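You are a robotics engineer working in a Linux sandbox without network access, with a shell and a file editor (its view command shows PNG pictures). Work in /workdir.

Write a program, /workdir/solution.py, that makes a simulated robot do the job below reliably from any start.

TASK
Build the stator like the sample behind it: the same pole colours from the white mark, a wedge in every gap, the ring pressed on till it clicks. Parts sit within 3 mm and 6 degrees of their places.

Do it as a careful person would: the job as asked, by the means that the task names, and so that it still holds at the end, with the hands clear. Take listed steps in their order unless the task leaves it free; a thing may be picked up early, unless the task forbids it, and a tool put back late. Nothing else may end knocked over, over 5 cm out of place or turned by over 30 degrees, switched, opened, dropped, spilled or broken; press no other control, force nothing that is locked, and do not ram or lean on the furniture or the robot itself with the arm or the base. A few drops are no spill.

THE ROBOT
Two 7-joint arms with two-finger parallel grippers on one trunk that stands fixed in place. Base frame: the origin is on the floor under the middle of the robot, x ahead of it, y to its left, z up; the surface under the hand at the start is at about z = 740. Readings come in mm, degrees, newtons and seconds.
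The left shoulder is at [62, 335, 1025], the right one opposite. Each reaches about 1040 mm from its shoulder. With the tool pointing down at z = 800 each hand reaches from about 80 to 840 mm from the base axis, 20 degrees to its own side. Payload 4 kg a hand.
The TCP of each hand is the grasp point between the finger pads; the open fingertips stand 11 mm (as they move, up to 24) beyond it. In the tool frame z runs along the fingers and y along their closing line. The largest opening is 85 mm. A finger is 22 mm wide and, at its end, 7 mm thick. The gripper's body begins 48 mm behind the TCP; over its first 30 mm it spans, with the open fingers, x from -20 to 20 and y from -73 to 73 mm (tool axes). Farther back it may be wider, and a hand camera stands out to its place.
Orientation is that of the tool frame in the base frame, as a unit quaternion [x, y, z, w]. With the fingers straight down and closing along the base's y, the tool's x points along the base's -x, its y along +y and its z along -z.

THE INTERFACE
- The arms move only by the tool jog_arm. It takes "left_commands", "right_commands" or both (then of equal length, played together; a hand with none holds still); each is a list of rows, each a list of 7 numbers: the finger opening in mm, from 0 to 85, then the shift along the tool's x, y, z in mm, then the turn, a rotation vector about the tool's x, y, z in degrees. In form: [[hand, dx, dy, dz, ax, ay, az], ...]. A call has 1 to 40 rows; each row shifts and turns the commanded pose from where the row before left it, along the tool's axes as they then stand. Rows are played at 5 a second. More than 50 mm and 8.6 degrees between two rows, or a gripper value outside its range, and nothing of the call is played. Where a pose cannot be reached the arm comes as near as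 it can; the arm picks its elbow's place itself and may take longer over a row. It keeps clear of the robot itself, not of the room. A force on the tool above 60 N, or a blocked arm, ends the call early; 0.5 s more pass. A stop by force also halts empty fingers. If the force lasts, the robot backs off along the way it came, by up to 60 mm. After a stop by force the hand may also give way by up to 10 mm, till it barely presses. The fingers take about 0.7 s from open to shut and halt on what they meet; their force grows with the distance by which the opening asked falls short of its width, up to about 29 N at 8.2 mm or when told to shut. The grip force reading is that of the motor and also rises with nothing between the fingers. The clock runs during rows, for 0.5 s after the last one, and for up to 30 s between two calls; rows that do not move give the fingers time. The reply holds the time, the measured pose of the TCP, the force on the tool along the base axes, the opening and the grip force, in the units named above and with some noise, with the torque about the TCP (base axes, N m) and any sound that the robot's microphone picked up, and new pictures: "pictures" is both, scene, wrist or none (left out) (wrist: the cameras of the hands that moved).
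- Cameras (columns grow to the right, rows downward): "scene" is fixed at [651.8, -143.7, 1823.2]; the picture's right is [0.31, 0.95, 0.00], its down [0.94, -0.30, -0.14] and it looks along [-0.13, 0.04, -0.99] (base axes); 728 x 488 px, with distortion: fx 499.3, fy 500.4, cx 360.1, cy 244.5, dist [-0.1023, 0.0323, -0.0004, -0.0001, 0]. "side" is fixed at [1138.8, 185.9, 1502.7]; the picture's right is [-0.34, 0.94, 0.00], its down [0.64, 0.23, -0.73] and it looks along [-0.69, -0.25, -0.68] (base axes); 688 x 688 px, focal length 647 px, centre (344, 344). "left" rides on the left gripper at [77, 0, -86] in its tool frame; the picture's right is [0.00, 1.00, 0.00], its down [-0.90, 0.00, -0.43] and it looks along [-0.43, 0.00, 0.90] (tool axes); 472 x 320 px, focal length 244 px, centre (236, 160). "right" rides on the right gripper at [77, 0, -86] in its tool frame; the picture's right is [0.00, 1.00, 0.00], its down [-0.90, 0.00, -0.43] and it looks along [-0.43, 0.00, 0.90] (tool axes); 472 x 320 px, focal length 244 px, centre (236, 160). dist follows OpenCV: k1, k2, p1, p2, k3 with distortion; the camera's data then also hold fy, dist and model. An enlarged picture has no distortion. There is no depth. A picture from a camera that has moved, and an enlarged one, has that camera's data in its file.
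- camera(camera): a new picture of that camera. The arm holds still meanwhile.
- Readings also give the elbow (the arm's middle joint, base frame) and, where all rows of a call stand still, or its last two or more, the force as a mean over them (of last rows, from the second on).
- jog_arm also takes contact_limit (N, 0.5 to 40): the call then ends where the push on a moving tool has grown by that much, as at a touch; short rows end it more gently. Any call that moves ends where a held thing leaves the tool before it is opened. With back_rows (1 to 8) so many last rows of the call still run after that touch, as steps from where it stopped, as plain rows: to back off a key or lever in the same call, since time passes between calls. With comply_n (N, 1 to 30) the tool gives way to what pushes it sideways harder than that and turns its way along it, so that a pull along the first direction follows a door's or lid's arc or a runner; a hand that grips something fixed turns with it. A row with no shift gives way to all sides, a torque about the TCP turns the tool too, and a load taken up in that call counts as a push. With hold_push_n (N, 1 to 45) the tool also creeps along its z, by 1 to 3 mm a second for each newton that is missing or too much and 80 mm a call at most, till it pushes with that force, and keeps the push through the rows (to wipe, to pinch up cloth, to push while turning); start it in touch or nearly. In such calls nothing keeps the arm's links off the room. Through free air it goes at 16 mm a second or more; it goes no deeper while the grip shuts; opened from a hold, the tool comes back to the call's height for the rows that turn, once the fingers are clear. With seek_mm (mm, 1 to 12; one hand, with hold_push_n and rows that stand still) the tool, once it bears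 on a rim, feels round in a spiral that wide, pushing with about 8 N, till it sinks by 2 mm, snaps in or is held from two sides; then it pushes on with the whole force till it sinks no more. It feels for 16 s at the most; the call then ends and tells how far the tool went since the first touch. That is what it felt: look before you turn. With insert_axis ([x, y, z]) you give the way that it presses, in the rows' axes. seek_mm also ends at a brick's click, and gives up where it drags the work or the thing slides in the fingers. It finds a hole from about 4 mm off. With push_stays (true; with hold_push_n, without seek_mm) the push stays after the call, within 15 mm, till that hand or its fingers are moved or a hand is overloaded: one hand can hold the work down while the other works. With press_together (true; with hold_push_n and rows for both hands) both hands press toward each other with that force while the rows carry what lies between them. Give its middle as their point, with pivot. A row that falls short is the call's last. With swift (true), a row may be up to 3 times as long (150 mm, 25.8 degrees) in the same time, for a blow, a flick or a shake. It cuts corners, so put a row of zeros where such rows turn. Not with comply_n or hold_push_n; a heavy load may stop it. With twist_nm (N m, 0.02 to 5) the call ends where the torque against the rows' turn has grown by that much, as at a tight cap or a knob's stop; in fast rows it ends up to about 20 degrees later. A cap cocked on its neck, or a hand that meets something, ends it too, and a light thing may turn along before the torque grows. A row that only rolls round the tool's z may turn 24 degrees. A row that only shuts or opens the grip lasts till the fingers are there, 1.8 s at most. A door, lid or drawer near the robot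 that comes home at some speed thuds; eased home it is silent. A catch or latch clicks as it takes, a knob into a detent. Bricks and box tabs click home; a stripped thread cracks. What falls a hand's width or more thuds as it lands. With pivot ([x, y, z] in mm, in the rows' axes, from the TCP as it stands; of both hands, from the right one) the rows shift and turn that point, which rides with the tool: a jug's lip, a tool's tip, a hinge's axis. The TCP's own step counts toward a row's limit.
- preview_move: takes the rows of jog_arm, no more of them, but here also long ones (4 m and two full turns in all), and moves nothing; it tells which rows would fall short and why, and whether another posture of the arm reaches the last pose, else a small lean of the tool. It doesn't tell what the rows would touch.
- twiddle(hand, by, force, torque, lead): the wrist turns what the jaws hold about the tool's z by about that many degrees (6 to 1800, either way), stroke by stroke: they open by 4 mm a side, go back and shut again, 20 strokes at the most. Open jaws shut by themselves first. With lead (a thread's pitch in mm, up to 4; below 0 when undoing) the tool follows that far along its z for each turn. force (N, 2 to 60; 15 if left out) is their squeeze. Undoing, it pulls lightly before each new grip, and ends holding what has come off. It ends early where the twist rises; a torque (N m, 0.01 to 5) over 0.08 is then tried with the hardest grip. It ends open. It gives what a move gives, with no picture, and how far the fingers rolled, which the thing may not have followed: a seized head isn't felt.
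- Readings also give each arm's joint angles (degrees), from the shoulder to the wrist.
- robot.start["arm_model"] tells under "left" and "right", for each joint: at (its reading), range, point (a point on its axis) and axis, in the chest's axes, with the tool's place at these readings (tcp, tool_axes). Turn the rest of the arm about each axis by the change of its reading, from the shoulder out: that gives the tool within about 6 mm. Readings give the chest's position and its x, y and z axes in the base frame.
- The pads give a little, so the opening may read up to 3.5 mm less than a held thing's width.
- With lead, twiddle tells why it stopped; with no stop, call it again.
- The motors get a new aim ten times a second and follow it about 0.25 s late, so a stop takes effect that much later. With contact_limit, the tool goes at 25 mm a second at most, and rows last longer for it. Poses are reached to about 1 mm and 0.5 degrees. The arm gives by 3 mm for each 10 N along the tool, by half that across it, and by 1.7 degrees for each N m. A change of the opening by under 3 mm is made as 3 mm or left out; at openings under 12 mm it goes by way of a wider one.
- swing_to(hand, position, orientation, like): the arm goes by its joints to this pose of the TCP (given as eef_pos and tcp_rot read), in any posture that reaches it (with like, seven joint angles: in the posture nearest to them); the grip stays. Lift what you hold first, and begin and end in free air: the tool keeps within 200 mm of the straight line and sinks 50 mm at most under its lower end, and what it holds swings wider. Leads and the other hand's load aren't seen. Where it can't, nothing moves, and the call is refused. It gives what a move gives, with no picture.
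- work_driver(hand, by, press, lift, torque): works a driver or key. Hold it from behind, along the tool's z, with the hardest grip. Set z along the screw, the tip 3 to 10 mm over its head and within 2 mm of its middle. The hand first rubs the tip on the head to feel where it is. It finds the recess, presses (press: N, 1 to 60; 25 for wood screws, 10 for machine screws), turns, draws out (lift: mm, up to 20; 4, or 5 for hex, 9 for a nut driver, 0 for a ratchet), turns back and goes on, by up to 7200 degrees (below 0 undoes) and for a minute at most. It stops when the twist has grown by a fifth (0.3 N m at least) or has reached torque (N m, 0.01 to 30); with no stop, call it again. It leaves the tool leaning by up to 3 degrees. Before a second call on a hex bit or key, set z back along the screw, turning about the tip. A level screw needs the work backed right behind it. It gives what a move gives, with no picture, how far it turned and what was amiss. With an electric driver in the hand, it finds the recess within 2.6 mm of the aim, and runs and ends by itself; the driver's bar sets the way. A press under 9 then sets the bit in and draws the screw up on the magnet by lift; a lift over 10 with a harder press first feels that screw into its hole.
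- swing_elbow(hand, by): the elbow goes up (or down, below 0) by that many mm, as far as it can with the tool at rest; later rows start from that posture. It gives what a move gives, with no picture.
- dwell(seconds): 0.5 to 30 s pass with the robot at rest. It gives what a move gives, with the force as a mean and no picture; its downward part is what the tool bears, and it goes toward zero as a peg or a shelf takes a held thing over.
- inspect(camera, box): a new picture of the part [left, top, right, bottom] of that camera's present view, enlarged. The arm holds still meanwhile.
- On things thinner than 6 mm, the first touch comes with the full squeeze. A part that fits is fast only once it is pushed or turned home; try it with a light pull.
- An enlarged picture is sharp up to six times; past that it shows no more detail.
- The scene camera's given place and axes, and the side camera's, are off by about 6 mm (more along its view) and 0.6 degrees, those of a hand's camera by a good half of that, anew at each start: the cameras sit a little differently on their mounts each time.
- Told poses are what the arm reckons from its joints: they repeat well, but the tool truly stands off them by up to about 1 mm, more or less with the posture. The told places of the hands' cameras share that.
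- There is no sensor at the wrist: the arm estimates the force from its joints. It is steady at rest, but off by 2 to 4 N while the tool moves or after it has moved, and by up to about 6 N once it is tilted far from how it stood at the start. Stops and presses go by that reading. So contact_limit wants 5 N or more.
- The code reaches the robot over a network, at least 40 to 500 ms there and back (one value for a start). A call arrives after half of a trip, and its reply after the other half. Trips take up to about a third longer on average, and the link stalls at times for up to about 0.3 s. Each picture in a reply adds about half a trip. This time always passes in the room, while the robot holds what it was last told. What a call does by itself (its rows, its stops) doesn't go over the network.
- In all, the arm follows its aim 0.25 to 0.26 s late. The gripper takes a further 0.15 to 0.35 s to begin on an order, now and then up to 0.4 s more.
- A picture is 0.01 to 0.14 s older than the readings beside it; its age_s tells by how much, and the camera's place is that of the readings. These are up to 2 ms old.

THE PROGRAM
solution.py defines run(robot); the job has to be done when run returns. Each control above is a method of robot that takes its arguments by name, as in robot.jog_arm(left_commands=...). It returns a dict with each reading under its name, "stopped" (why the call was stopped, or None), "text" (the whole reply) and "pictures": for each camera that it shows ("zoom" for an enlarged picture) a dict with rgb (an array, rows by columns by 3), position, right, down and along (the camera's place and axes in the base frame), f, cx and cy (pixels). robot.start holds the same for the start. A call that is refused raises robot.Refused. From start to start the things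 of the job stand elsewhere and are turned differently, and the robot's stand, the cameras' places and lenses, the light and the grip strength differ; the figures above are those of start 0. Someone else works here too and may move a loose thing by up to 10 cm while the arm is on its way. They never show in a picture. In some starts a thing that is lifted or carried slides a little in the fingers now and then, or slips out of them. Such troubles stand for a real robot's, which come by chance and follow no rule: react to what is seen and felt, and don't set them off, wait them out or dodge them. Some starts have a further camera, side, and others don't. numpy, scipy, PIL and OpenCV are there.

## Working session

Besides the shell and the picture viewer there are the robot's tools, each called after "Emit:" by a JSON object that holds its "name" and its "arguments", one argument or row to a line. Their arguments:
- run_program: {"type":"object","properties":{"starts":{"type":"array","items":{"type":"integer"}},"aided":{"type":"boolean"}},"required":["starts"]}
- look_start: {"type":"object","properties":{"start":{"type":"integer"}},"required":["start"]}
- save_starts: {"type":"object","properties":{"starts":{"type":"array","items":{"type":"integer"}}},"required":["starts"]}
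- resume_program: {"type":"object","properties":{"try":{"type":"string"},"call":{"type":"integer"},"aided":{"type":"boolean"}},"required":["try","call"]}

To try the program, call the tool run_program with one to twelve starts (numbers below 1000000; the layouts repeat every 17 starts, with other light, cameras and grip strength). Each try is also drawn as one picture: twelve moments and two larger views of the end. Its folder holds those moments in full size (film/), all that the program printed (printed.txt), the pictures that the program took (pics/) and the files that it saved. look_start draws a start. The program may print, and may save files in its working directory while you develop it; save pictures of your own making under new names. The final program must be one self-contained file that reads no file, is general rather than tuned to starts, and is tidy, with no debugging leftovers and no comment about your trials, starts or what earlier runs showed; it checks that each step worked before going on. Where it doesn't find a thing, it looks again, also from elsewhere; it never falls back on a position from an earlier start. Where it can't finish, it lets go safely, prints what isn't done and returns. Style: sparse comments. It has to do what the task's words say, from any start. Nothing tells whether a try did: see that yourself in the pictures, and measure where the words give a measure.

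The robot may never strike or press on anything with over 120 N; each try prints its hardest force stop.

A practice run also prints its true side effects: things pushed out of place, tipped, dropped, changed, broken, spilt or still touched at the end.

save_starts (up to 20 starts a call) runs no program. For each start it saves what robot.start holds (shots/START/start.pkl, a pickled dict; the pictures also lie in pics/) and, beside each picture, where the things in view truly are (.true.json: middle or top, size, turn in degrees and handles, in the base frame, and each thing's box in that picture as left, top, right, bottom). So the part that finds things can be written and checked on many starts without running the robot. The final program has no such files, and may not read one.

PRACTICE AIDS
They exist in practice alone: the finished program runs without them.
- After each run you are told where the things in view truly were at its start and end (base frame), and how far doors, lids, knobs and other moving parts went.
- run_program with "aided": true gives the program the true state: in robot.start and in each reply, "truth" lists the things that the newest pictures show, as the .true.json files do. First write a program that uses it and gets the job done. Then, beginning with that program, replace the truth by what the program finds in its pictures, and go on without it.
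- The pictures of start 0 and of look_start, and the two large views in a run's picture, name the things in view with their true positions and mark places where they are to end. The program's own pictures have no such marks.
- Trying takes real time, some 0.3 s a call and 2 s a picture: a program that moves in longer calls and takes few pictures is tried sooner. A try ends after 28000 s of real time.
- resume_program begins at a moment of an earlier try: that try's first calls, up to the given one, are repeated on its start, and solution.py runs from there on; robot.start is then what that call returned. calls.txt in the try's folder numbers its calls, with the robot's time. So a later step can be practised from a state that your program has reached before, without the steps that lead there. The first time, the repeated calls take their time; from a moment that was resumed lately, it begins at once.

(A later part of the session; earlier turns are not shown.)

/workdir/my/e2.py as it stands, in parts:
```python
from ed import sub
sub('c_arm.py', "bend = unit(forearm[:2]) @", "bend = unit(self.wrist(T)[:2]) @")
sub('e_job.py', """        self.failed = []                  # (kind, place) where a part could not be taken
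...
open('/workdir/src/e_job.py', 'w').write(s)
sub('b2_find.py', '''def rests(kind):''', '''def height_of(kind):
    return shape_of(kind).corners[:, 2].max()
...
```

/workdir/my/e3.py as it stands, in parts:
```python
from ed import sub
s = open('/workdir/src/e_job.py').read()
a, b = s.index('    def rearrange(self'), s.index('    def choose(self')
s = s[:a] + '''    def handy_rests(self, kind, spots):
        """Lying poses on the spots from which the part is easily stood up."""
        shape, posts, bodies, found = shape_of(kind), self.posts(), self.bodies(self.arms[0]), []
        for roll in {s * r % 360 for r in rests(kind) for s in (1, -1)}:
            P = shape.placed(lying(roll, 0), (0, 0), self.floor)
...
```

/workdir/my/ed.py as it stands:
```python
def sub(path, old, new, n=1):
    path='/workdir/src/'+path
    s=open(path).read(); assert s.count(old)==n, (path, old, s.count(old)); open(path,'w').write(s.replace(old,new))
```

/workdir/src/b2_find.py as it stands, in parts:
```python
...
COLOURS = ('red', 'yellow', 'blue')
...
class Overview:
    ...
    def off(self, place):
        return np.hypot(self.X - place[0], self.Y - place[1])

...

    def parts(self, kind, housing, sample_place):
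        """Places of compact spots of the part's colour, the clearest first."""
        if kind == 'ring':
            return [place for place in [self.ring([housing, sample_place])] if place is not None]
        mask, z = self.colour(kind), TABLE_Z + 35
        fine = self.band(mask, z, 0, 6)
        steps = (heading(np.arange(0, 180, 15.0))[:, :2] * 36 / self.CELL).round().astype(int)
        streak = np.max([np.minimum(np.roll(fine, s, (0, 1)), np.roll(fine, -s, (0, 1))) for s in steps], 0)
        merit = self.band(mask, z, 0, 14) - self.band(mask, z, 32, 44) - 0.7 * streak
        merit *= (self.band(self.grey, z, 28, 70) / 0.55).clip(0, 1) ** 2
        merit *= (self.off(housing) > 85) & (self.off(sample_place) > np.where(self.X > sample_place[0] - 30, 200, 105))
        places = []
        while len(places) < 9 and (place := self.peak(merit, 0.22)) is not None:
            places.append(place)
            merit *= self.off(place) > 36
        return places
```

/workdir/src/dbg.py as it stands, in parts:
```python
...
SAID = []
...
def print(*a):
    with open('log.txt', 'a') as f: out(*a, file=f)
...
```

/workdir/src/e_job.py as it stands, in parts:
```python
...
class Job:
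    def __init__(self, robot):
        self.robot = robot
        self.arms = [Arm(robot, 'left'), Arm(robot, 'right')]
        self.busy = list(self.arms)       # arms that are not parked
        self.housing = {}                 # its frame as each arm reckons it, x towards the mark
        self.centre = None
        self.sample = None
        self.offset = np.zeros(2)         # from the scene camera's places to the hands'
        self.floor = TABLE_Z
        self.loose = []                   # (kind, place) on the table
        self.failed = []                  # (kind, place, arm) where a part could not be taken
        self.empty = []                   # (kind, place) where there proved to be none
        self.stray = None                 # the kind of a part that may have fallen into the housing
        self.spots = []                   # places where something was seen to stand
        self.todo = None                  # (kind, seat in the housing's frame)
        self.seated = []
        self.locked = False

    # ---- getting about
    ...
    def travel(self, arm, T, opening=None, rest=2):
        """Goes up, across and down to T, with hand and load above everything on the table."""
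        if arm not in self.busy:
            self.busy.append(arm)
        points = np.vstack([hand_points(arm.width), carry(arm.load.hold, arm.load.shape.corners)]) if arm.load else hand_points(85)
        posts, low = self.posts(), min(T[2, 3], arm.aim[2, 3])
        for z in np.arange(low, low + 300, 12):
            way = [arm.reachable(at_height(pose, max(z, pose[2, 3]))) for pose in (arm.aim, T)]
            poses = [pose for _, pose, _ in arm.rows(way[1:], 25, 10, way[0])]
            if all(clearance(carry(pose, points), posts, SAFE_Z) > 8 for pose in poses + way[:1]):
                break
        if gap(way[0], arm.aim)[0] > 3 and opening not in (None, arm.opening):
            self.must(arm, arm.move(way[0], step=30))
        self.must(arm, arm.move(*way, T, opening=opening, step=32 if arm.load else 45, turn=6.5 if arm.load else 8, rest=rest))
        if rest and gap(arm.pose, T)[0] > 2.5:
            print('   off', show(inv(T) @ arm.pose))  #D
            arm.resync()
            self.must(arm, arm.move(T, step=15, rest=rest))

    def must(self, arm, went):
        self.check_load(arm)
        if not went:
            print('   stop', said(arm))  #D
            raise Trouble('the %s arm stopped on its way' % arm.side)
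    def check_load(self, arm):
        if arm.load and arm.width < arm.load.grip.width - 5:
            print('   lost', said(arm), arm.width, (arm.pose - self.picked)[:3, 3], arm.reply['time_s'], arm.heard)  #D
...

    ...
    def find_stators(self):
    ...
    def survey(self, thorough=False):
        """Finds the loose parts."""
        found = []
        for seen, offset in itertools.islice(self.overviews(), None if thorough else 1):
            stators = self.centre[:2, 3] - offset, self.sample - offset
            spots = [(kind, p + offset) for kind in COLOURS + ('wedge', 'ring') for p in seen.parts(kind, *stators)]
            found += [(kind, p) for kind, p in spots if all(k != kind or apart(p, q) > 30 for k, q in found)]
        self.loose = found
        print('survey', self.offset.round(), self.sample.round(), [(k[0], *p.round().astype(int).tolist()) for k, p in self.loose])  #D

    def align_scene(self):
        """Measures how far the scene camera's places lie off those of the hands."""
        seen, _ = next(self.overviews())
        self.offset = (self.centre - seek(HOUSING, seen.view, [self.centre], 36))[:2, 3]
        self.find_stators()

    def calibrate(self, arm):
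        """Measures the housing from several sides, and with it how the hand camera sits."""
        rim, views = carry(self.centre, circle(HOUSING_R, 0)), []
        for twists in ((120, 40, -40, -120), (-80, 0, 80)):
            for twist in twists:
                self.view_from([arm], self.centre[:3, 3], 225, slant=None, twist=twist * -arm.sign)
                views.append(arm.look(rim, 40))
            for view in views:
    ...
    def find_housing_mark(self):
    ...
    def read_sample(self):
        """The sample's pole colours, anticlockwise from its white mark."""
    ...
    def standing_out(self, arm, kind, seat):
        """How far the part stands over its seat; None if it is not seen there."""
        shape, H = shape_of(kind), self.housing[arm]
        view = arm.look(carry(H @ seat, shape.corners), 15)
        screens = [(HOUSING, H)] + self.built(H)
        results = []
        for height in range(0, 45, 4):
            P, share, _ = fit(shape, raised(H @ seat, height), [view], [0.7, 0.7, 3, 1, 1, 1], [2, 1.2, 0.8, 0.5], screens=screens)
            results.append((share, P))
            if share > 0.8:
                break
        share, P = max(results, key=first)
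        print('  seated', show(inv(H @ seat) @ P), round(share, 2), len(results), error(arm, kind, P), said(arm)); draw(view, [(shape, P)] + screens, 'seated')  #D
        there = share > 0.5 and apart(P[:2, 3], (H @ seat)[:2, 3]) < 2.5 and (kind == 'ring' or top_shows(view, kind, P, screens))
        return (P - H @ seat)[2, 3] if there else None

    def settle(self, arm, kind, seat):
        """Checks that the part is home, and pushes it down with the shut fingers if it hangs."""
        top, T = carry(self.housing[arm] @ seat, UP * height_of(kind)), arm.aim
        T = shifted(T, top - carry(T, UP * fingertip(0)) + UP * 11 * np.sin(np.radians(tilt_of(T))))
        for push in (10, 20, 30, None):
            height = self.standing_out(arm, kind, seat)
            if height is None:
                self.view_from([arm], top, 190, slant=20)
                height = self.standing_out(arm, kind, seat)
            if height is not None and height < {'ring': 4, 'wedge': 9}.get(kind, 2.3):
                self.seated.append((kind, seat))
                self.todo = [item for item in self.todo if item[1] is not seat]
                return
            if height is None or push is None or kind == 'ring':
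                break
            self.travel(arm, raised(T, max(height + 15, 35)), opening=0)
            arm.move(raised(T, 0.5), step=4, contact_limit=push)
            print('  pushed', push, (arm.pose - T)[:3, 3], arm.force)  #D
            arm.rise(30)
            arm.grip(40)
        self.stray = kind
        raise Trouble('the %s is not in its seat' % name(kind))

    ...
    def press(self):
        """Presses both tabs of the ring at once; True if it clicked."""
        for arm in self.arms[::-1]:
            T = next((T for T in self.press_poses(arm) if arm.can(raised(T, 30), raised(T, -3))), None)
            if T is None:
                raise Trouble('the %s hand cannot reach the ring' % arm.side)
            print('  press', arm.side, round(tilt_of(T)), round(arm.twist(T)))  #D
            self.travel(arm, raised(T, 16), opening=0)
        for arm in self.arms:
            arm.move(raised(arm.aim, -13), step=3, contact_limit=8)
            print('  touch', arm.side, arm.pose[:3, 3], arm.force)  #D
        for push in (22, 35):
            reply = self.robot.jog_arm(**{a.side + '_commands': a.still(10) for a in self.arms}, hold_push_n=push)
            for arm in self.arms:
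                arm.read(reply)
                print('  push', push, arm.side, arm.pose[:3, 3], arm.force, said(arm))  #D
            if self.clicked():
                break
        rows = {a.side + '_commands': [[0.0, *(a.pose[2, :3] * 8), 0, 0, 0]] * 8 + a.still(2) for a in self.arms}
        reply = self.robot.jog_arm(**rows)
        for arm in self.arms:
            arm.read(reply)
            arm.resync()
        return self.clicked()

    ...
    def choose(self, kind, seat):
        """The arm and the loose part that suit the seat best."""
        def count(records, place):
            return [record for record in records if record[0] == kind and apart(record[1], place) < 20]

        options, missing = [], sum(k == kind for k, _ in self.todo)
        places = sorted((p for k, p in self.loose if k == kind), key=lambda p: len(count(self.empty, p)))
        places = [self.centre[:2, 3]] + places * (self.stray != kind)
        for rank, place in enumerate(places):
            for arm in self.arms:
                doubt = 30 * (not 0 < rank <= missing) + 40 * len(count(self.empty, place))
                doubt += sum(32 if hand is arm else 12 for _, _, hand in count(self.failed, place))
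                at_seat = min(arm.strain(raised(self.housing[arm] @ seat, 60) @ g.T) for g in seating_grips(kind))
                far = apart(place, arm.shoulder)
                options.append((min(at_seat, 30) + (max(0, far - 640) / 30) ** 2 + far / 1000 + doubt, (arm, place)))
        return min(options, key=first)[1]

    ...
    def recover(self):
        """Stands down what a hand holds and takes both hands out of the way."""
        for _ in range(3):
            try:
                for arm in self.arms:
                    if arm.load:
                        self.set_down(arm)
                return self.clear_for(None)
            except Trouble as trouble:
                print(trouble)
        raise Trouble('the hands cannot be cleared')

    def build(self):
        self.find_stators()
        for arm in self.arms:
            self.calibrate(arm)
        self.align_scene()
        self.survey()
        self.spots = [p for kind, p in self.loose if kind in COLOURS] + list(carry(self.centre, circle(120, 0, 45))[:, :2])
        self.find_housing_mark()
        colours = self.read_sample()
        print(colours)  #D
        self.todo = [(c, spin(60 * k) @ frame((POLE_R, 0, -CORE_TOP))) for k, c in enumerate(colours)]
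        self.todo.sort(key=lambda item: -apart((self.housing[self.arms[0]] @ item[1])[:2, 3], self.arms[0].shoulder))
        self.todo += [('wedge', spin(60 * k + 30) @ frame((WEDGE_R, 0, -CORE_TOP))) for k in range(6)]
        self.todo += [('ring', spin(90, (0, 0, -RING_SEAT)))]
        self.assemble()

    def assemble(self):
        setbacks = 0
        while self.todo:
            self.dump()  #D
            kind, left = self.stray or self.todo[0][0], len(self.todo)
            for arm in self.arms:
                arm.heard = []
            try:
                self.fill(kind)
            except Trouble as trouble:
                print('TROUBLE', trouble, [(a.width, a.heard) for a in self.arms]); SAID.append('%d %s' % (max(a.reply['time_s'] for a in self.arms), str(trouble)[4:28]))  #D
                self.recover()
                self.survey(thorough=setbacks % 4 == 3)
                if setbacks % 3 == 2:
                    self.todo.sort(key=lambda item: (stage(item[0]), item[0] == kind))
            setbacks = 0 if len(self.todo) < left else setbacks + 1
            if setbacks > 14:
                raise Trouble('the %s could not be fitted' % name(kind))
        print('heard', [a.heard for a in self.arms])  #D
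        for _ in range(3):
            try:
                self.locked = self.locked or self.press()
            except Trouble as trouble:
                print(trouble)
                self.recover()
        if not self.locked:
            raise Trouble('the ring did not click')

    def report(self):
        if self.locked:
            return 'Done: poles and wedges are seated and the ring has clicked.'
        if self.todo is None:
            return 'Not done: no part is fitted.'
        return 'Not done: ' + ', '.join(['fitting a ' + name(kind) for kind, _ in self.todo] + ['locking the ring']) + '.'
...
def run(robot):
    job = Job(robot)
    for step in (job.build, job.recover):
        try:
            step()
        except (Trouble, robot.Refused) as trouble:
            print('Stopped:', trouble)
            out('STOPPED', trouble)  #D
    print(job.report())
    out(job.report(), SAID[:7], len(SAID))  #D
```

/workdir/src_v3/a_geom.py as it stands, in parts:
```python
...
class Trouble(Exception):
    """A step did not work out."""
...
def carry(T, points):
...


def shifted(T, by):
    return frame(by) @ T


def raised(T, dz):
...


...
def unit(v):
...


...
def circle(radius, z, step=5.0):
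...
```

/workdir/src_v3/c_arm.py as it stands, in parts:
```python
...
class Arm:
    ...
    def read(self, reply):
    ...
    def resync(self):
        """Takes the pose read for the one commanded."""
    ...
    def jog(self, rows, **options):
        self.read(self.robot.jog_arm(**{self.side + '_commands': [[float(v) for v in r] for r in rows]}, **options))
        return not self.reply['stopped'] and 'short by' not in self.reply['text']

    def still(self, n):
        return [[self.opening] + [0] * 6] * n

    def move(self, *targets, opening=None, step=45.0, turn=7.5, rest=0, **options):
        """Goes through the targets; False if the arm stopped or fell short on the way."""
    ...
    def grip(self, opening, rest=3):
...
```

View /workdir/my/m1.jpg

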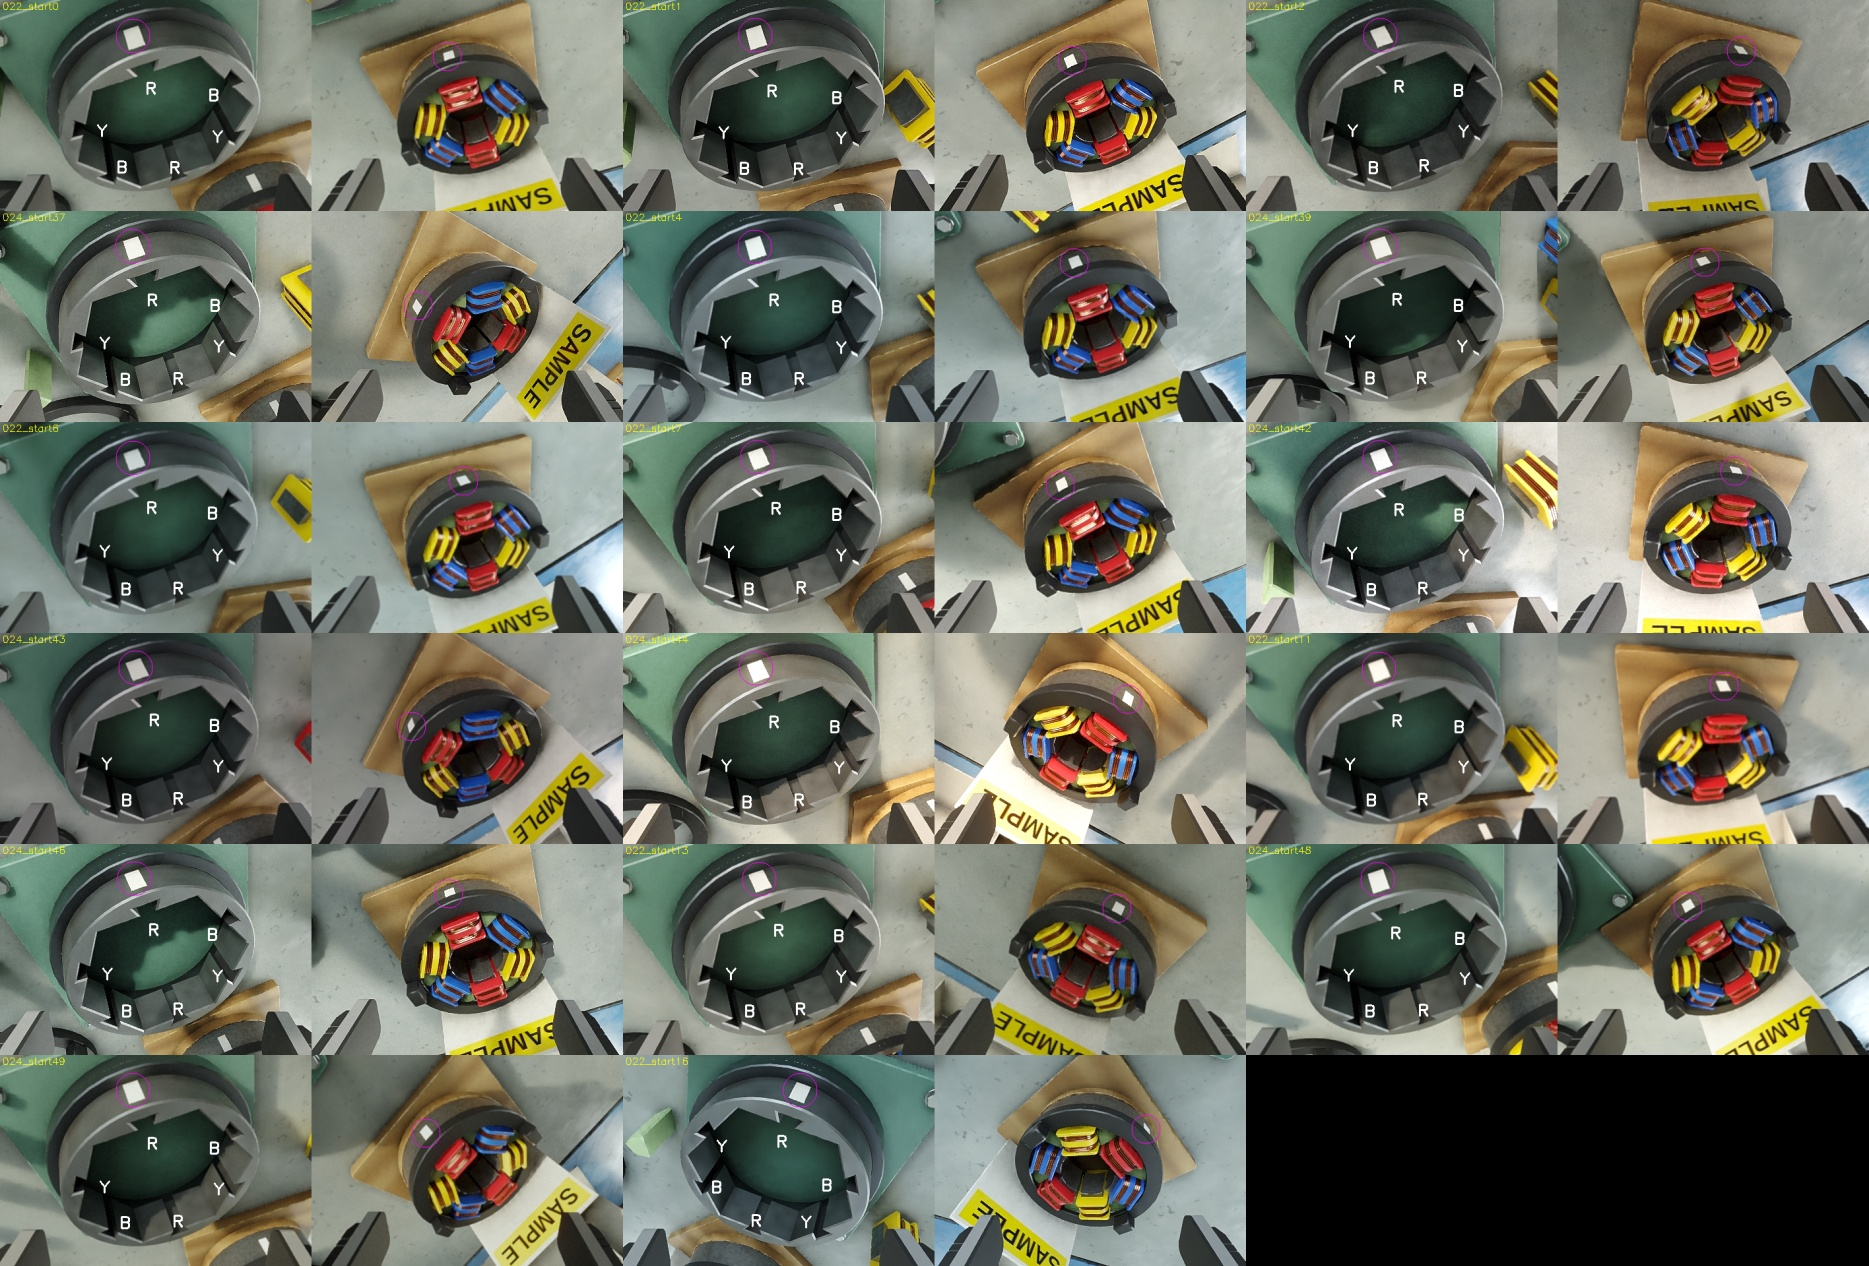

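```bash
cd /workdir && grep -h "   lost" runs/02[124]_*/log.txt | sed -E 's/.*\] 0.0 (\[[^]]*\]).*/\1/' | tr '\n' ' '; cat > my/e1.py <<'EOF'
from ed import sub
sub('e_job.py',"""            results.append((share, P))
            if share > 0.8:
                break
        share, P = max(results, key=first)
""","""            results.append((share - 0.012 * max(0, (P - H @ seat)[2, 3]), share, P))
            if share > 0.8:
                break
        _, share, P = max(results, key=first)
""")
sub('e_job.py',"{'ring': 4, 'wedge': 9}","{'ring': 5.5, 'wedge': 9}")
sub('e_job.py',"doubt = 30 * (not 0 < rank <= missing) + 40","doubt = 60 * (rank == 0) + 30 * (rank > missing) + 40")
sub('e_job.py',"seen.parts(kind, *stators)]","seen.parts(kind, *stators, thorough)]")
sub('b2_find.py',"def parts(self, kind, housing, sample_place):","def parts(self, kind, housing, sample_place, thorough):")
sub('b2_find.py',"""        merit *= (self.off(housing) > 85) & (self.off(sample_place) > np.where(self.X > sample_place[0] - 30, 200, 105))
""","""        sign = self.X > sample_place[0] - 30      # the sample's sign has the colours of parts
        merit *= (self.off(housing) > 85) & (self.off(sample_place) > np.where(sign, 200 - 85 * thorough, 105))
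""")
sub('e_job.py',"""        self.find_stators()
        for arm in self.arms:
            self.calibrate(arm)
        self.align_scene()
        self.survey()
        self.spots = [p for kind, p in self.loose if kind in COLOURS] + list(carry(self.centre, circle(120, 0, 45))[:, :2])
        self.find_housing_mark()
        colours = self.read_sample()
""","""        self.retry(self.find_stators)
        for arm in self.arms:
            self.retry(self.calibrate, arm)
        self.retry(self.align_scene)
        self.retry(self.survey)
        self.spots = list(carry(self.centre, circle(120, 0, 45))[:, :2])
        for colour in COLOURS:
            self.spots += [place for kind, place in self.loose if kind == colour][:2]
        self.retry(self.find_housing_mark)
        colours = self.retry(self.read_sample)
""")
sub('e_job.py',"""        self.assemble()

""","""        self.assemble()
        self.retry(self.press)

""")
sub('e_job.py',"""        print('heard', [a.heard for a in self.arms])  #D
        for _ in range(3):
            try:
                self.locked = self.locked or self.press()
            except Trouble as trouble:
                print(trouble)
                self.recover()
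        if not self.locked:
            raise Trouble('the ring did not click')
""","")
sub('e_job.py',"""    def build(self):
""","""    def retry(self, step, *args):
        for _ in range(2):
            try:
                return step(*args)
            except Trouble as trouble:
                print('Trying again:', trouble)
                SAID.append(str(trouble))  #D
                self.recover()
        return step(*args)

    def build(self):
""")
sub('e_job.py','''"""Presses both tabs of the ring at once; True if it clicked."""''','''"""Presses both tabs of the ring at once till it clicks."""''')
sub('e_job.py',"""            arm.resync()
        return self.clicked()

    def clicked(self):
        return any('snap' in sound or 'click' in sound for arm in self.arms for sound in arm.heard)
""","""            arm.resync()
        if not self.locked():
            raise Trouble('the ring did not click')

    def locked(self):
        return self.todo == [] and any('snap' in sound or 'click' in sound for arm in self.arms for sound in arm.heard)
""")
sub('e_job.py',"            if self.clicked():","            if self.locked():")
sub('e_job.py',"        if self.locked:\n","        if self.locked():\n")
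sub('e_job.py',"        self.locked = False\n","")
sub('e_job.py',"""                self.recover()
                self.survey(thorough=setbacks % 4 == 3)
""","""                print('Trying again:', trouble)
                self.recover()
                self.retry(self.survey, setbacks % 4 == 3)
""")
sub('e_job.py',"""                print(trouble)
        raise Trouble('the hands""","""                print('Trying again:', trouble)
        raise Trouble('the hands""")
sub('c_arm.py',"""        self.read(self.robot.jog_arm(**{self.side + '_commands': [[float(v) for v in r] for r in rows]}, **options))
""","""        try:
            self.read(self.robot.jog_arm(**{self.side + '_commands': [[float(v) for v in r] for r in rows]}, **options))
        except self.robot.Refused as refusal:
            raise Trouble('a move of the %s arm was refused: %s' % (self.side, refusal))
""")
EOF
(cd my; python e1.py); cat > src/x_drop.py <<'EOF'


_pick = Job.pick
RNG = []
def dropping_pick(self, arm, kind, P, grip):
    _pick(self, arm, kind, P, grip)
    if not RNG: RNG.extend([np.random.default_rng(int(abs(self.robot.start['left_eef_pos'][0] * 1000 + self.robot.start['right_eef_pos'][1] * 10))), {}])
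    rng, n = RNG
    key = len(self.seated)
    if n.get(key, 0) < 1 and rng.random() < (1 if kind == 'ring' else 0.55):
        way = (self.centre - arm.pose)[:3, 3] * (1, 1, 0)
        by = unit(way) * min(rng.uniform(0, 75), np.linalg.norm(way) - 60)
        arm.move(raised(arm.aim, 95), step=32)
        arm.move(shifted(arm.aim, by), step=32)
        self.check_load(arm)
        arm.grip(min(grip.width + 25, 85))
        print('DROP', kind, arm.pose[:3, 3].round(), arm.heard)
        n[key] = 1
        self.stray, arm.load = kind, None
        raise Trouble('xxx D')
    n[key] = 1
Job.pick = dropping_pick
EOF
sed -i 's/out(job.report(), SAID\[:7\], len(SAID))/out(job.report()[:90], [s for s in SAID if not s.endswith(" D") and "is to be seen" not in s][:6], len(SAID))/' src/e_job.py; ./build.sh src/x_drop.py
```

```text
[ 0.3  2.4 51. ] [ 0.6 -1.2 94.9] [17.6 12.9 97. ] [ 1.6 -5.6 95.3] [ -6.4 -15.4  96.4] [ 35.9 152.9  96.2] [  9.7 -60.8  95.9] [ 8.9 19.8 95.9] [ 1.7 -6.3 96. ] [56.  99.4 96.9] [ 4.4 31.1 96.5] [-1.9  3.7 96.6] [ -33.1 -110.1   96.5] [ 3.2 21.3 96.1] [18.3 88.6 95.4] [ 58.6 -73.9  95.4] [ -4.3 -10.9  96.6] [-49.4 -64.1  96.8] [-0.3 -5.1 96.1] [ 2.3 68.4 95.3] [ 1.9 -5.5 96.8] [ 20.1 -22.6  97.1] [ 33.5 -58.7  95.8] 
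```

Emit:
{"name": "run_program", "arguments": {
  "starts": [51,55,58,59,61,63,64,67],
  "aided": true
}}

```text
start 51: the program ran to its end; ended at 2030 s after 896 calls; force stops 0; side effects: pole wedge1 on the floor; picture: runs/025_start51/film.png
truly, at the start (base frame, mm): red pole middle [645.0, 89.0, 773.0], turned -60.0 degrees; coil wedge middle [383.0, -382.0, 766.0], turned -93.0 degrees; yellow pole middle [415.0, -97.0, 773.0], turned -172.0 degrees; coil wedge middle [414.0, -307.0, 766.0], turned -86.0 degrees; blue pole middle [412.0, 75.0, 773.0], turned 157.0 degrees; coil wedge middle [396.0, -506.0, 766.0], turned 164.0 degrees; red pole middle [628.0, 213.0, 773.0], turned 143.0 degrees; coil wedge middle [428.0, -370.0, 766.0], turned -9.0 degrees; yellow pole middle [507.0, -13.0, 773.0], turned 60.0 degrees; coil wedge middle [500.0, -286.0, 766.0], turned 76.0 degrees; blue pole middle [514.0, 109.0, 773.0], turned 163.0 degrees; coil wedge middle [496.0, -476.0, 766.0], turned -138.0 degrees; locking ring middle [693.0, -388.0, 756.0], turned -112.0 degrees; sample stator middle [784.0, -87.0, 815.0], turned -88.0 degrees
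truly, at the end (base frame, mm): red pole middle [507.0, -170.0, 787.0], turned 180.0 degrees; coil wedge middle [508.0, -144.0, 780.0], turned 150.0 degrees; yellow pole middle [531.0, -211.0, 787.0], turned -120.0 degrees; coil wedge middle [153.0, -1494.0, 13.0], turned 36.0 degrees; blue pole middle [531.0, -129.0, 787.0], turned 120.0 degrees; coil wedge middle [555.0, -223.0, 780.0], turned -90.0 degrees; red pole middle [603.0, -170.0, 787.0], turned 1.0 degrees; coil wedge middle [601.0, -144.0, 780.0], turned 31.0 degrees; yellow pole middle [579.0, -129.0, 787.0], turned 61.0 degrees; coil wedge middle [600.0, -197.0, 780.0], turned -29.0 degrees; blue pole middle [578.0, -211.0, 787.0], turned -59.0 degrees; coil wedge middle [555.0, -117.0, 780.0], turned 91.0 degrees; locking ring middle [555.0, -170.0, 817.0], turned 90.0 degrees
Done: poles and wedges are seated and the ring has clicked. ['429 right arm stopped on its', '1035 wedge slipped out of the'] 24

start 55: the program ran to its end; ended at 1427 s after 622 calls; force stops 0; side effects: none; picture: runs/025_start55/film.png
truly, at the start (base frame, mm): red pole middle [741.0, 187.0, 773.0], turned -98.0 degrees; coil wedge middle [497.0, -216.0, 766.0], turned -71.0 degrees; yellow pole middle [502.0, 70.0, 773.0], turned 7.0 degrees; coil wedge middle [482.0, -271.0, 766.0], turned -68.0 degrees; blue pole middle [549.0, 243.0, 773.0], turned 158.0 degrees; coil wedge middle [490.0, -412.0, 766.0], turned -85.0 degrees; red pole middle [716.0, 300.0, 773.0], turned -3.0 degrees; coil wedge middle [537.0, -329.0, 766.0], turned -1.0 degrees; yellow pole middle [731.0, 42.0, 773.0], turned -65.0 degrees; coil wedge middle [536.0, -269.0, 766.0], turned -121.0 degrees; blue pole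 middle [583.0, 171.0, 773.0], turned 176.0 degrees; coil wedge middle [555.0, -483.0, 766.0], turned -108.0 degrees; locking ring middle [733.0, -302.0, 756.0], turned -61.0 degrees; sample stator middle [874.0, 64.0, 815.0], turned -88.0 degrees
truly, at the end (base frame, mm): red pole middle [607.0, -120.0, 787.0], turned -179.0 degrees; coil wedge middle [700.0, -147.0, 780.0], turned -29.0 degrees; yellow pole middle [679.0, -79.0, 787.0], turned 60.0 degrees; coil wedge middle [608.0, -147.0, 780.0], turned -150.0 degrees; blue pole middle [631.0, -79.0, 787.0], turned 120.0 degrees; coil wedge middle [654.0, -173.0, 780.0], turned -88.0 degrees; red pole middle [703.0, -120.0, 787.0], turned 0.0 degrees; coil wedge middle [608.0, -93.0, 780.0], turned 152.0 degrees; yellow pole middle [631.0, -161.0, 787.0], turned -119.0 degrees; coil wedge middle [702.0, -93.0, 780.0], turned 31.0 degrees; blue pole middle [678.0, -162.0, 787.0], turned -59.0 degrees; coil wedge middle [655.0, -67.0, 780.0], turned 90.0 degrees; locking ring middle [655.0, -120.0, 817.0], turned -90.0 degrees
Done: poles and wedges are seated and the ring has clicked. ['371 yellow pole slipped out '] 25

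start 58: the program ran to its end; ended at 1486 s after 575 calls; force stops 0; side effects: none; picture: runs/025_start58/film.png
truly, at the start (base frame, mm): red pole middle [690.0, 261.0, 773.0], turned -84.0 degrees; coil wedge middle [482.0, -185.0, 766.0], turned -119.0 degrees; yellow pole middle [562.0, 126.0, 773.0], turned 29.0 degrees; coil wedge middle [535.0, -228.0, 766.0], turned -61.0 degrees; blue pole middle [556.0, 376.0, 773.0], turned -167.0 degrees; coil wedge middle [612.0, -413.0, 766.0], turned -93.0 degrees; red pole middle [650.0, 369.0, 773.0], turned 59.0 degrees; coil wedge middle [578.0, -136.0, 766.0], turned -7.0 degrees; yellow pole middle [697.0, 157.0, 773.0], turned -94.0 degrees; coil wedge middle [603.0, -272.0, 766.0], turned 73.0 degrees; blue pole middle [519.0, 256.0, 773.0], turned 174.0 degrees; coil wedge middle [526.0, -348.0, 766.0], turned -22.0 degrees; locking ring middle [748.0, -246.0, 756.0], turned -105.0 degrees
truly, at the end (base frame, mm): red pole middle [607.0, -20.0, 787.0], turned 180.0 degrees; coil wedge middle [608.0, -47.0, 780.0], turned -149.0 degrees; yellow pole middle [631.0, -61.0, 787.0], turned -119.0 degrees; coil wedge middle [655.0, -74.0, 780.0], turned -89.0 degrees; blue pole middle [678.0, -61.0, 787.0], turned -60.0 degrees; coil wedge middle [702.0, 7.0, 780.0], turned 31.0 degrees; red pole middle [702.0, -20.0, 787.0], turned 0.0 degrees; coil wedge middle [656.0, 34.0, 780.0], turned 90.0 degrees; yellow pole middle [679.0, 21.0, 787.0], turned 61.0 degrees; coil wedge middle [701.0, -46.0, 780.0], turned -30.0 degrees; blue pole middle [631.0, 21.0, 787.0], turned 120.0 degrees; coil wedge middle [609.0, 7.0, 780.0], turned 150.0 degrees; locking ring middle [738.0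, -228.0, 756.0], turned -105.0 degrees
STOPPED the ring did not click
Not done: locking the ring. ['945 grip on the wedge is not', 'the ring did not click', 'the ring did not click'] 18

start 59: the program ran to its end; ended at 1237 s after 581 calls; force stops 0; side effects: none; picture: runs/025_start59/film.png
truly, at the start (base frame, mm): red pole middle [674.0, 134.0, 773.0], turned 130.0 degrees; coil wedge middle [477.0, -192.0, 766.0], turned -77.0 degrees; yellow pole middle [392.0, 27.0, 773.0], turned -4.0 degrees; coil wedge middle [397.0, -249.0, 766.0], turned -71.0 degrees; blue pole middle [494.0, 285.0, 773.0], turned 92.0 degrees; coil wedge middle [437.0, -413.0, 766.0], turned 173.0 degrees; red pole middle [716.0, 280.0, 773.0], turned 98.0 degrees; coil wedge middle [561.0, -184.0, 766.0], turned -12.0 degrees; yellow pole middle [570.0, 56.0, 773.0], turned -73.0 degrees; coil wedge middle [529.0, -245.0, 766.0], turned 62.0 degrees; blue pole middle [480.0, 165.0, 773.0], turned -168.0 degrees; coil wedge middle [523.0, -327.0, 766.0], turned -101.0 degrees; locking ring middle [681.0, -339.0, 756.0], turned -61.0 degrees
truly, at the end (base frame, mm): red pole middle [603.0, -71.0, 787.0], turned 1.0 degrees; coil wedge middle [601.0, -44.0, 780.0], turned 31.0 degrees; yellow pole middle [579.0, -29.0, 787.0], turned 60.0 degrees; coil wedge middle [508.0, -97.0, 780.0], turned -149.0 degrees; blue pole middle [531.0, -28.0, 787.0], turned 120.0 degrees; coil wedge middle [555.0, -124.0, 780.0], turned -90.0 degrees; red pole middle [507.0, -70.0, 787.0], turned -180.0 degrees; coil wedge middle [601.0, -97.0, 780.0], turned -29.0 degrees; yellow pole middle [531.0, -112.0, 787.0], turned -120.0 degrees; coil wedge middle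 [508.0, -43.0, 780.0], turned 150.0 degrees; blue pole middle [579.0, -111.0, 787.0], turned -59.0 degrees; coil wedge middle [556.0, -16.0, 780.0], turned 91.0 degrees; locking ring middle [555.0, -70.0, 817.0], turned 90.0 degrees
Done: poles and wedges are seated and the ring has clicked. ['428 yellow pole is no longer', '1152 ring is not in its seat'] 19

start 61: the program ran to its end; ended at 2472 s after 940 calls; force stops 0; side effects: none; picture: runs/025_start61/film.png
truly, at the start (base frame, mm): red pole middle [781.0, 257.0, 773.0], turned -24.0 degrees; coil wedge middle [538.0, -201.0, 766.0], turned -114.0 degrees; yellow pole middle [509.0, 158.0, 773.0], turned 37.0 degrees; coil wedge middle [491.0, -251.0, 766.0], turned 86.0 degrees; blue pole middle [515.0, 269.0, 773.0], turned -15.0 degrees; coil wedge middle [603.0, -401.0, 766.0], turned -153.0 degrees; red pole middle [647.0, 323.0, 773.0], turned 59.0 degrees; coil wedge middle [575.0, -130.0, 766.0], turned -18.0 degrees; yellow pole middle [666.0, 173.0, 773.0], turned 162.0 degrees; coil wedge middle [586.0, -267.0, 766.0], turned -68.0 degrees; blue pole middle [649.0, 248.0, 773.0], turned -176.0 degrees; coil wedge middle [540.0, -341.0, 766.0], turned 97.0 degrees; locking ring middle [753.0, -208.0, 756.0], turned -59.0 degrees
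truly, at the end (base frame, mm): red pole middle [607.0, -20.0, 787.0], turned 180.0 degrees; coil wedge middle [655.0, 34.0, 780.0], turned 90.0 degrees; yellow pole middle [631.0, -61.0, 787.0], turned -118.0 degrees; coil wedge middle [702.0, -47.0, 780.0], turned -31.0 degrees; blue pole middle [679.0, -61.0, 787.0], turned -59.0 degrees; coil wedge middle [608.0, 7.0, 780.0], turned 150.0 degrees; red pole middle [703.0, -20.0, 787.0], turned 0.0 degrees; coil wedge middle [575.0, -130.0, 766.0], turned -18.0 degrees; yellow pole middle [679.0, 21.0, 787.0], turned 60.0 degrees; coil wedge middle [701.0, 7.0, 780.0], turned 30.0 degrees; blue pole middle [631.0, 21.0, 787.0], turned 120.0 degrees; coil wedge middle [655.0, -73.0, 780.0], turned -89.0 degrees; locking ring middle [732.0, -169.0, 763.0], turned -60.0 degrees
STOPPED the ring could not be fitted
Not done: fitting a ring, locking the ring. ['709 left arm stopped on its ', '791 left arm stopped on its ', '835 left arm stopped on its ', '882 red pole slipped out of ', '1432 wedge slipped out of the', '1980 ring is no longer where '] 41

start 63: the program ran to its end; ended at 1790 s after 724 calls; force stops 0; side effects: none; picture: runs/025_start63/film.png
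truly, at the start (base frame, mm): red pole middle [671.0, 278.0, 773.0], turned -69.0 degrees; coil wedge middle [537.0, -159.0, 766.0], turned -62.0 degrees; yellow pole middle [400.0, 177.0, 773.0], turned 7.0 degrees; coil wedge middle [431.0, -267.0, 766.0], turned -22.0 degrees; blue pole middle [410.0, 270.0, 773.0], turned -146.0 degrees; coil wedge middle [551.0, -300.0, 766.0], turned 108.0 degrees; red pole middle [517.0, 203.0, 773.0], turned -12.0 degrees; coil wedge middle [473.0, -166.0, 766.0], turned -29.0 degrees; yellow pole middle [624.0, 187.0, 773.0], turned -81.0 degrees; coil wedge middle [410.0, -194.0, 766.0], turned 76.0 degrees; blue pole middle [601.0, 272.0, 773.0], turned 37.0 degrees; coil wedge middle [496.0, -318.0, 766.0], turned -128.0 degrees; locking ring middle [699.0, -206.0, 756.0], turned -69.0 degrees
truly, at the end (base frame, mm): red pole middle [603.0, -20.0, 787.0], turned 0.0 degrees; coil wedge middle [508.0, 7.0, 780.0], turned 150.0 degrees; yellow pole middle [531.0, -62.0, 787.0], turned -120.0 degrees; coil wedge middle [509.0, -47.0, 780.0], turned -150.0 degrees; blue pole middle [531.0, 22.0, 787.0], turned 120.0 degrees; coil wedge middle [555.0, 34.0, 780.0], turned 91.0 degrees; red pole middle [507.0, -20.0, 787.0], turned -180.0 degrees; coil wedge middle [601.0, -47.0, 780.0], turned -30.0 degrees; yellow pole middle [579.0, 21.0, 787.0], turned 60.0 degrees; coil wedge middle [601.0, 7.0, 780.0], turned 30.0 degrees; blue pole middle [579.0, -61.0, 787.0], turned -60.0 degrees; coil wedge middle [555.0, -74.0, 780.0], turned -89.0 degrees; locking ring middle [555.0, -20.0, 817.0], turned 89.0 degrees
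Done: poles and wedges are seated and the ring has clicked. ['1615 ring is no longer where ', 'the right hand cannot reach the ring'] 16

start 64: the program ran to its end; ended at 1770 s after 847 calls; force stops 0; side effects: none; picture: runs/025_start64/film.png
truly, at the start (base frame, mm): red pole middle [740.0, 278.0, 773.0], turned -76.0 degrees; coil wedge middle [542.0, -183.0, 766.0], turned -55.0 degrees; yellow pole middle [611.0, 193.0, 773.0], turned -4.0 degrees; coil wedge middle [490.0, -216.0, 766.0], turned -46.0 degrees; blue pole middle [622.0, 327.0, 773.0], turned -68.0 degrees; coil wedge middle [507.0, -313.0, 766.0], turned -52.0 degrees; red pole middle [806.0, 301.0, 773.0], turned 115.0 degrees; coil wedge middle [641.0, -212.0, 766.0], turned 0.0 degrees; yellow pole middle [699.0, 154.0, 773.0], turned 113.0 degrees; coil wedge middle [669.0, -314.0, 766.0], turned 120.0 degrees; blue pole middle [537.0, 126.0, 773.0], turned -172.0 degrees; coil wedge middle [545.0, -256.0, 766.0], turned -153.0 degrees; locking ring middle [798.0, -234.0, 756.0], turned -78.0 degrees
truly, at the end (base frame, mm): red pole middle [607.0, -20.0, 787.0], turned -180.0 degrees; coil wedge middle [655.0, -73.0, 780.0], turned -90.0 degrees; yellow pole middle [631.0, -61.0, 787.0], turned -120.0 degrees; coil wedge middle [702.0, -47.0, 780.0], turned -31.0 degrees; blue pole middle [679.0, -61.0, 787.0], turned -60.0 degrees; coil wedge middle [549.0, 133.0, 766.0], turned 150.0 degrees; red pole middle [703.0, -20.0, 787.0], turned -1.0 degrees; coil wedge middle [560.0, -227.0, 748.0], turned 90.0 degrees; yellow pole middle [678.0, 21.0, 787.0], turned 59.0 degrees; coil wedge middle [701.0, 7.0, 780.0], turned 29.0 degrees; blue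 pole middle [632.0, 21.0, 787.0], turned 121.0 degrees; coil wedge middle [514.0, -150.0, 748.0], turned -30.0 degrees; locking ring middle [798.0, -234.0, 756.0], turned -78.0 degrees
STOPPED the wedge could not be fitted
Not done: fitting a wedge, fitting a wedge, fitting a ring, locking the ring. ['1214 left arm stopped on its ', '1280 left arm stopped on its '] 17

start 67: the program ran to its end; ended at 1440 s after 642 calls; force stops 0; side effects: none; picture: runs/025_start67/film.png
truly, at the start (base frame, mm): red pole middle [692.0, 290.0, 773.0], turned -58.0 degrees; coil wedge middle [443.0, -65.0, 766.0], turned -122.0 degrees; yellow pole middle [493.0, 181.0, 773.0], turned 31.0 degrees; coil wedge middle [417.0, -127.0, 766.0], turned -39.0 degrees; blue pole middle [574.0, 315.0, 773.0], turned -140.0 degrees; coil wedge middle [414.0, -207.0, 766.0], turned 84.0 degrees; red pole middle [718.0, 368.0, 773.0], turned 100.0 degrees; coil wedge middle [582.0, -95.0, 766.0], turned -16.0 degrees; yellow pole middle [611.0, 162.0, 773.0], turned -105.0 degrees; coil wedge middle [547.0, -252.0, 766.0], turned 36.0 degrees; blue pole middle [489.0, 305.0, 773.0], turned -168.0 degrees; coil wedge middle [484.0, -205.0, 766.0], turned -128.0 degrees; locking ring middle [681.0, -238.0, 756.0], turned -166.0 degrees; sample stator middle [790.0, 31.0, 815.0], turned -126.0 degrees
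truly, at the end (base frame, mm): red pole middle [603.0, 29.0, 787.0], turned 1.0 degrees; coil wedge middle [602.0, 3.0, 780.0], turned -29.0 degrees; yellow pole middle [531.0, -11.0, 787.0], turned -119.0 degrees; coil wedge middle [555.0, -24.0, 780.0], turned -90.0 degrees; blue pole middle [578.0, -11.0, 787.0], turned -59.0 degrees; coil wedge middle [508.0, 3.0, 780.0], turned -150.0 degrees; red pole middle [507.0, 30.0, 787.0], turned 180.0 degrees; coil wedge middle [508.0, 57.0, 780.0], turned 150.0 degrees; yellow pole middle [579.0, 71.0, 787.0], turned 61.0 degrees; coil wedge middle [556.0, 84.0, 780.0], turned 90.0 degrees; blue pole middle [531.0, 72.0, 787.0], turned 120.0 degrees; coil wedge middle [601.0, 56.0, 780.0], turned 31.0 degrees; locking ring middle [555.0, 30.0, 817.0], turned -90.0 degrees
Done: poles and wedges are seated and the ring has clicked. ['185 blue pole is no longer w'] 18
```

```bash
cd /workdir && ls && cat build.sh && wc -l src/*.py && ls runs 2>/dev/null | tail -40
```

```text
__pycache__
build.sh
my
pics
runs
shots
solution.py
src
src_v2
src_v3
start0
#!/bin/bash
cd /workdir; cat src/{a_geom,b_vision,b2_find,c_arm,dbg,d_plan,e_job}.py "$@" > solution.py; python -m py_compile solution.py
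  278 src/a_geom.py
  416 src/b2_find.py
  109 src/b_vision.py
  177 src/c_arm.py
   91 src/d_plan.py
   27 src/dbg.py
  615 src/e_job.py
   45 src/exp1.py
   52 src/exp2.py
   13 src/exp3.py
   30 src/exp4.py
   11 src/exp5.py
   15 src/exp6.py
   22 src/x_drop.py
   14 src/x_resume.py
 1915 total
019_start16
019_start5
020_start9
021_start11
021_start15
021_start16
021_start17
021_start3
021_start5
021_start6
021_start7
022_start0
022_start1
022_start11
022_start13
022_start16
022_start17
022_start2
022_start4
022_start6
022_start7
023_start2
024_start37
024_start39
024_start42
024_start43
024_start44
024_start46
024_start48
024_start49
024_start53
024_start56
025_start51
025_start55
025_start58
025_start59
025_start61
025_start63
025_start64
025_start67
```

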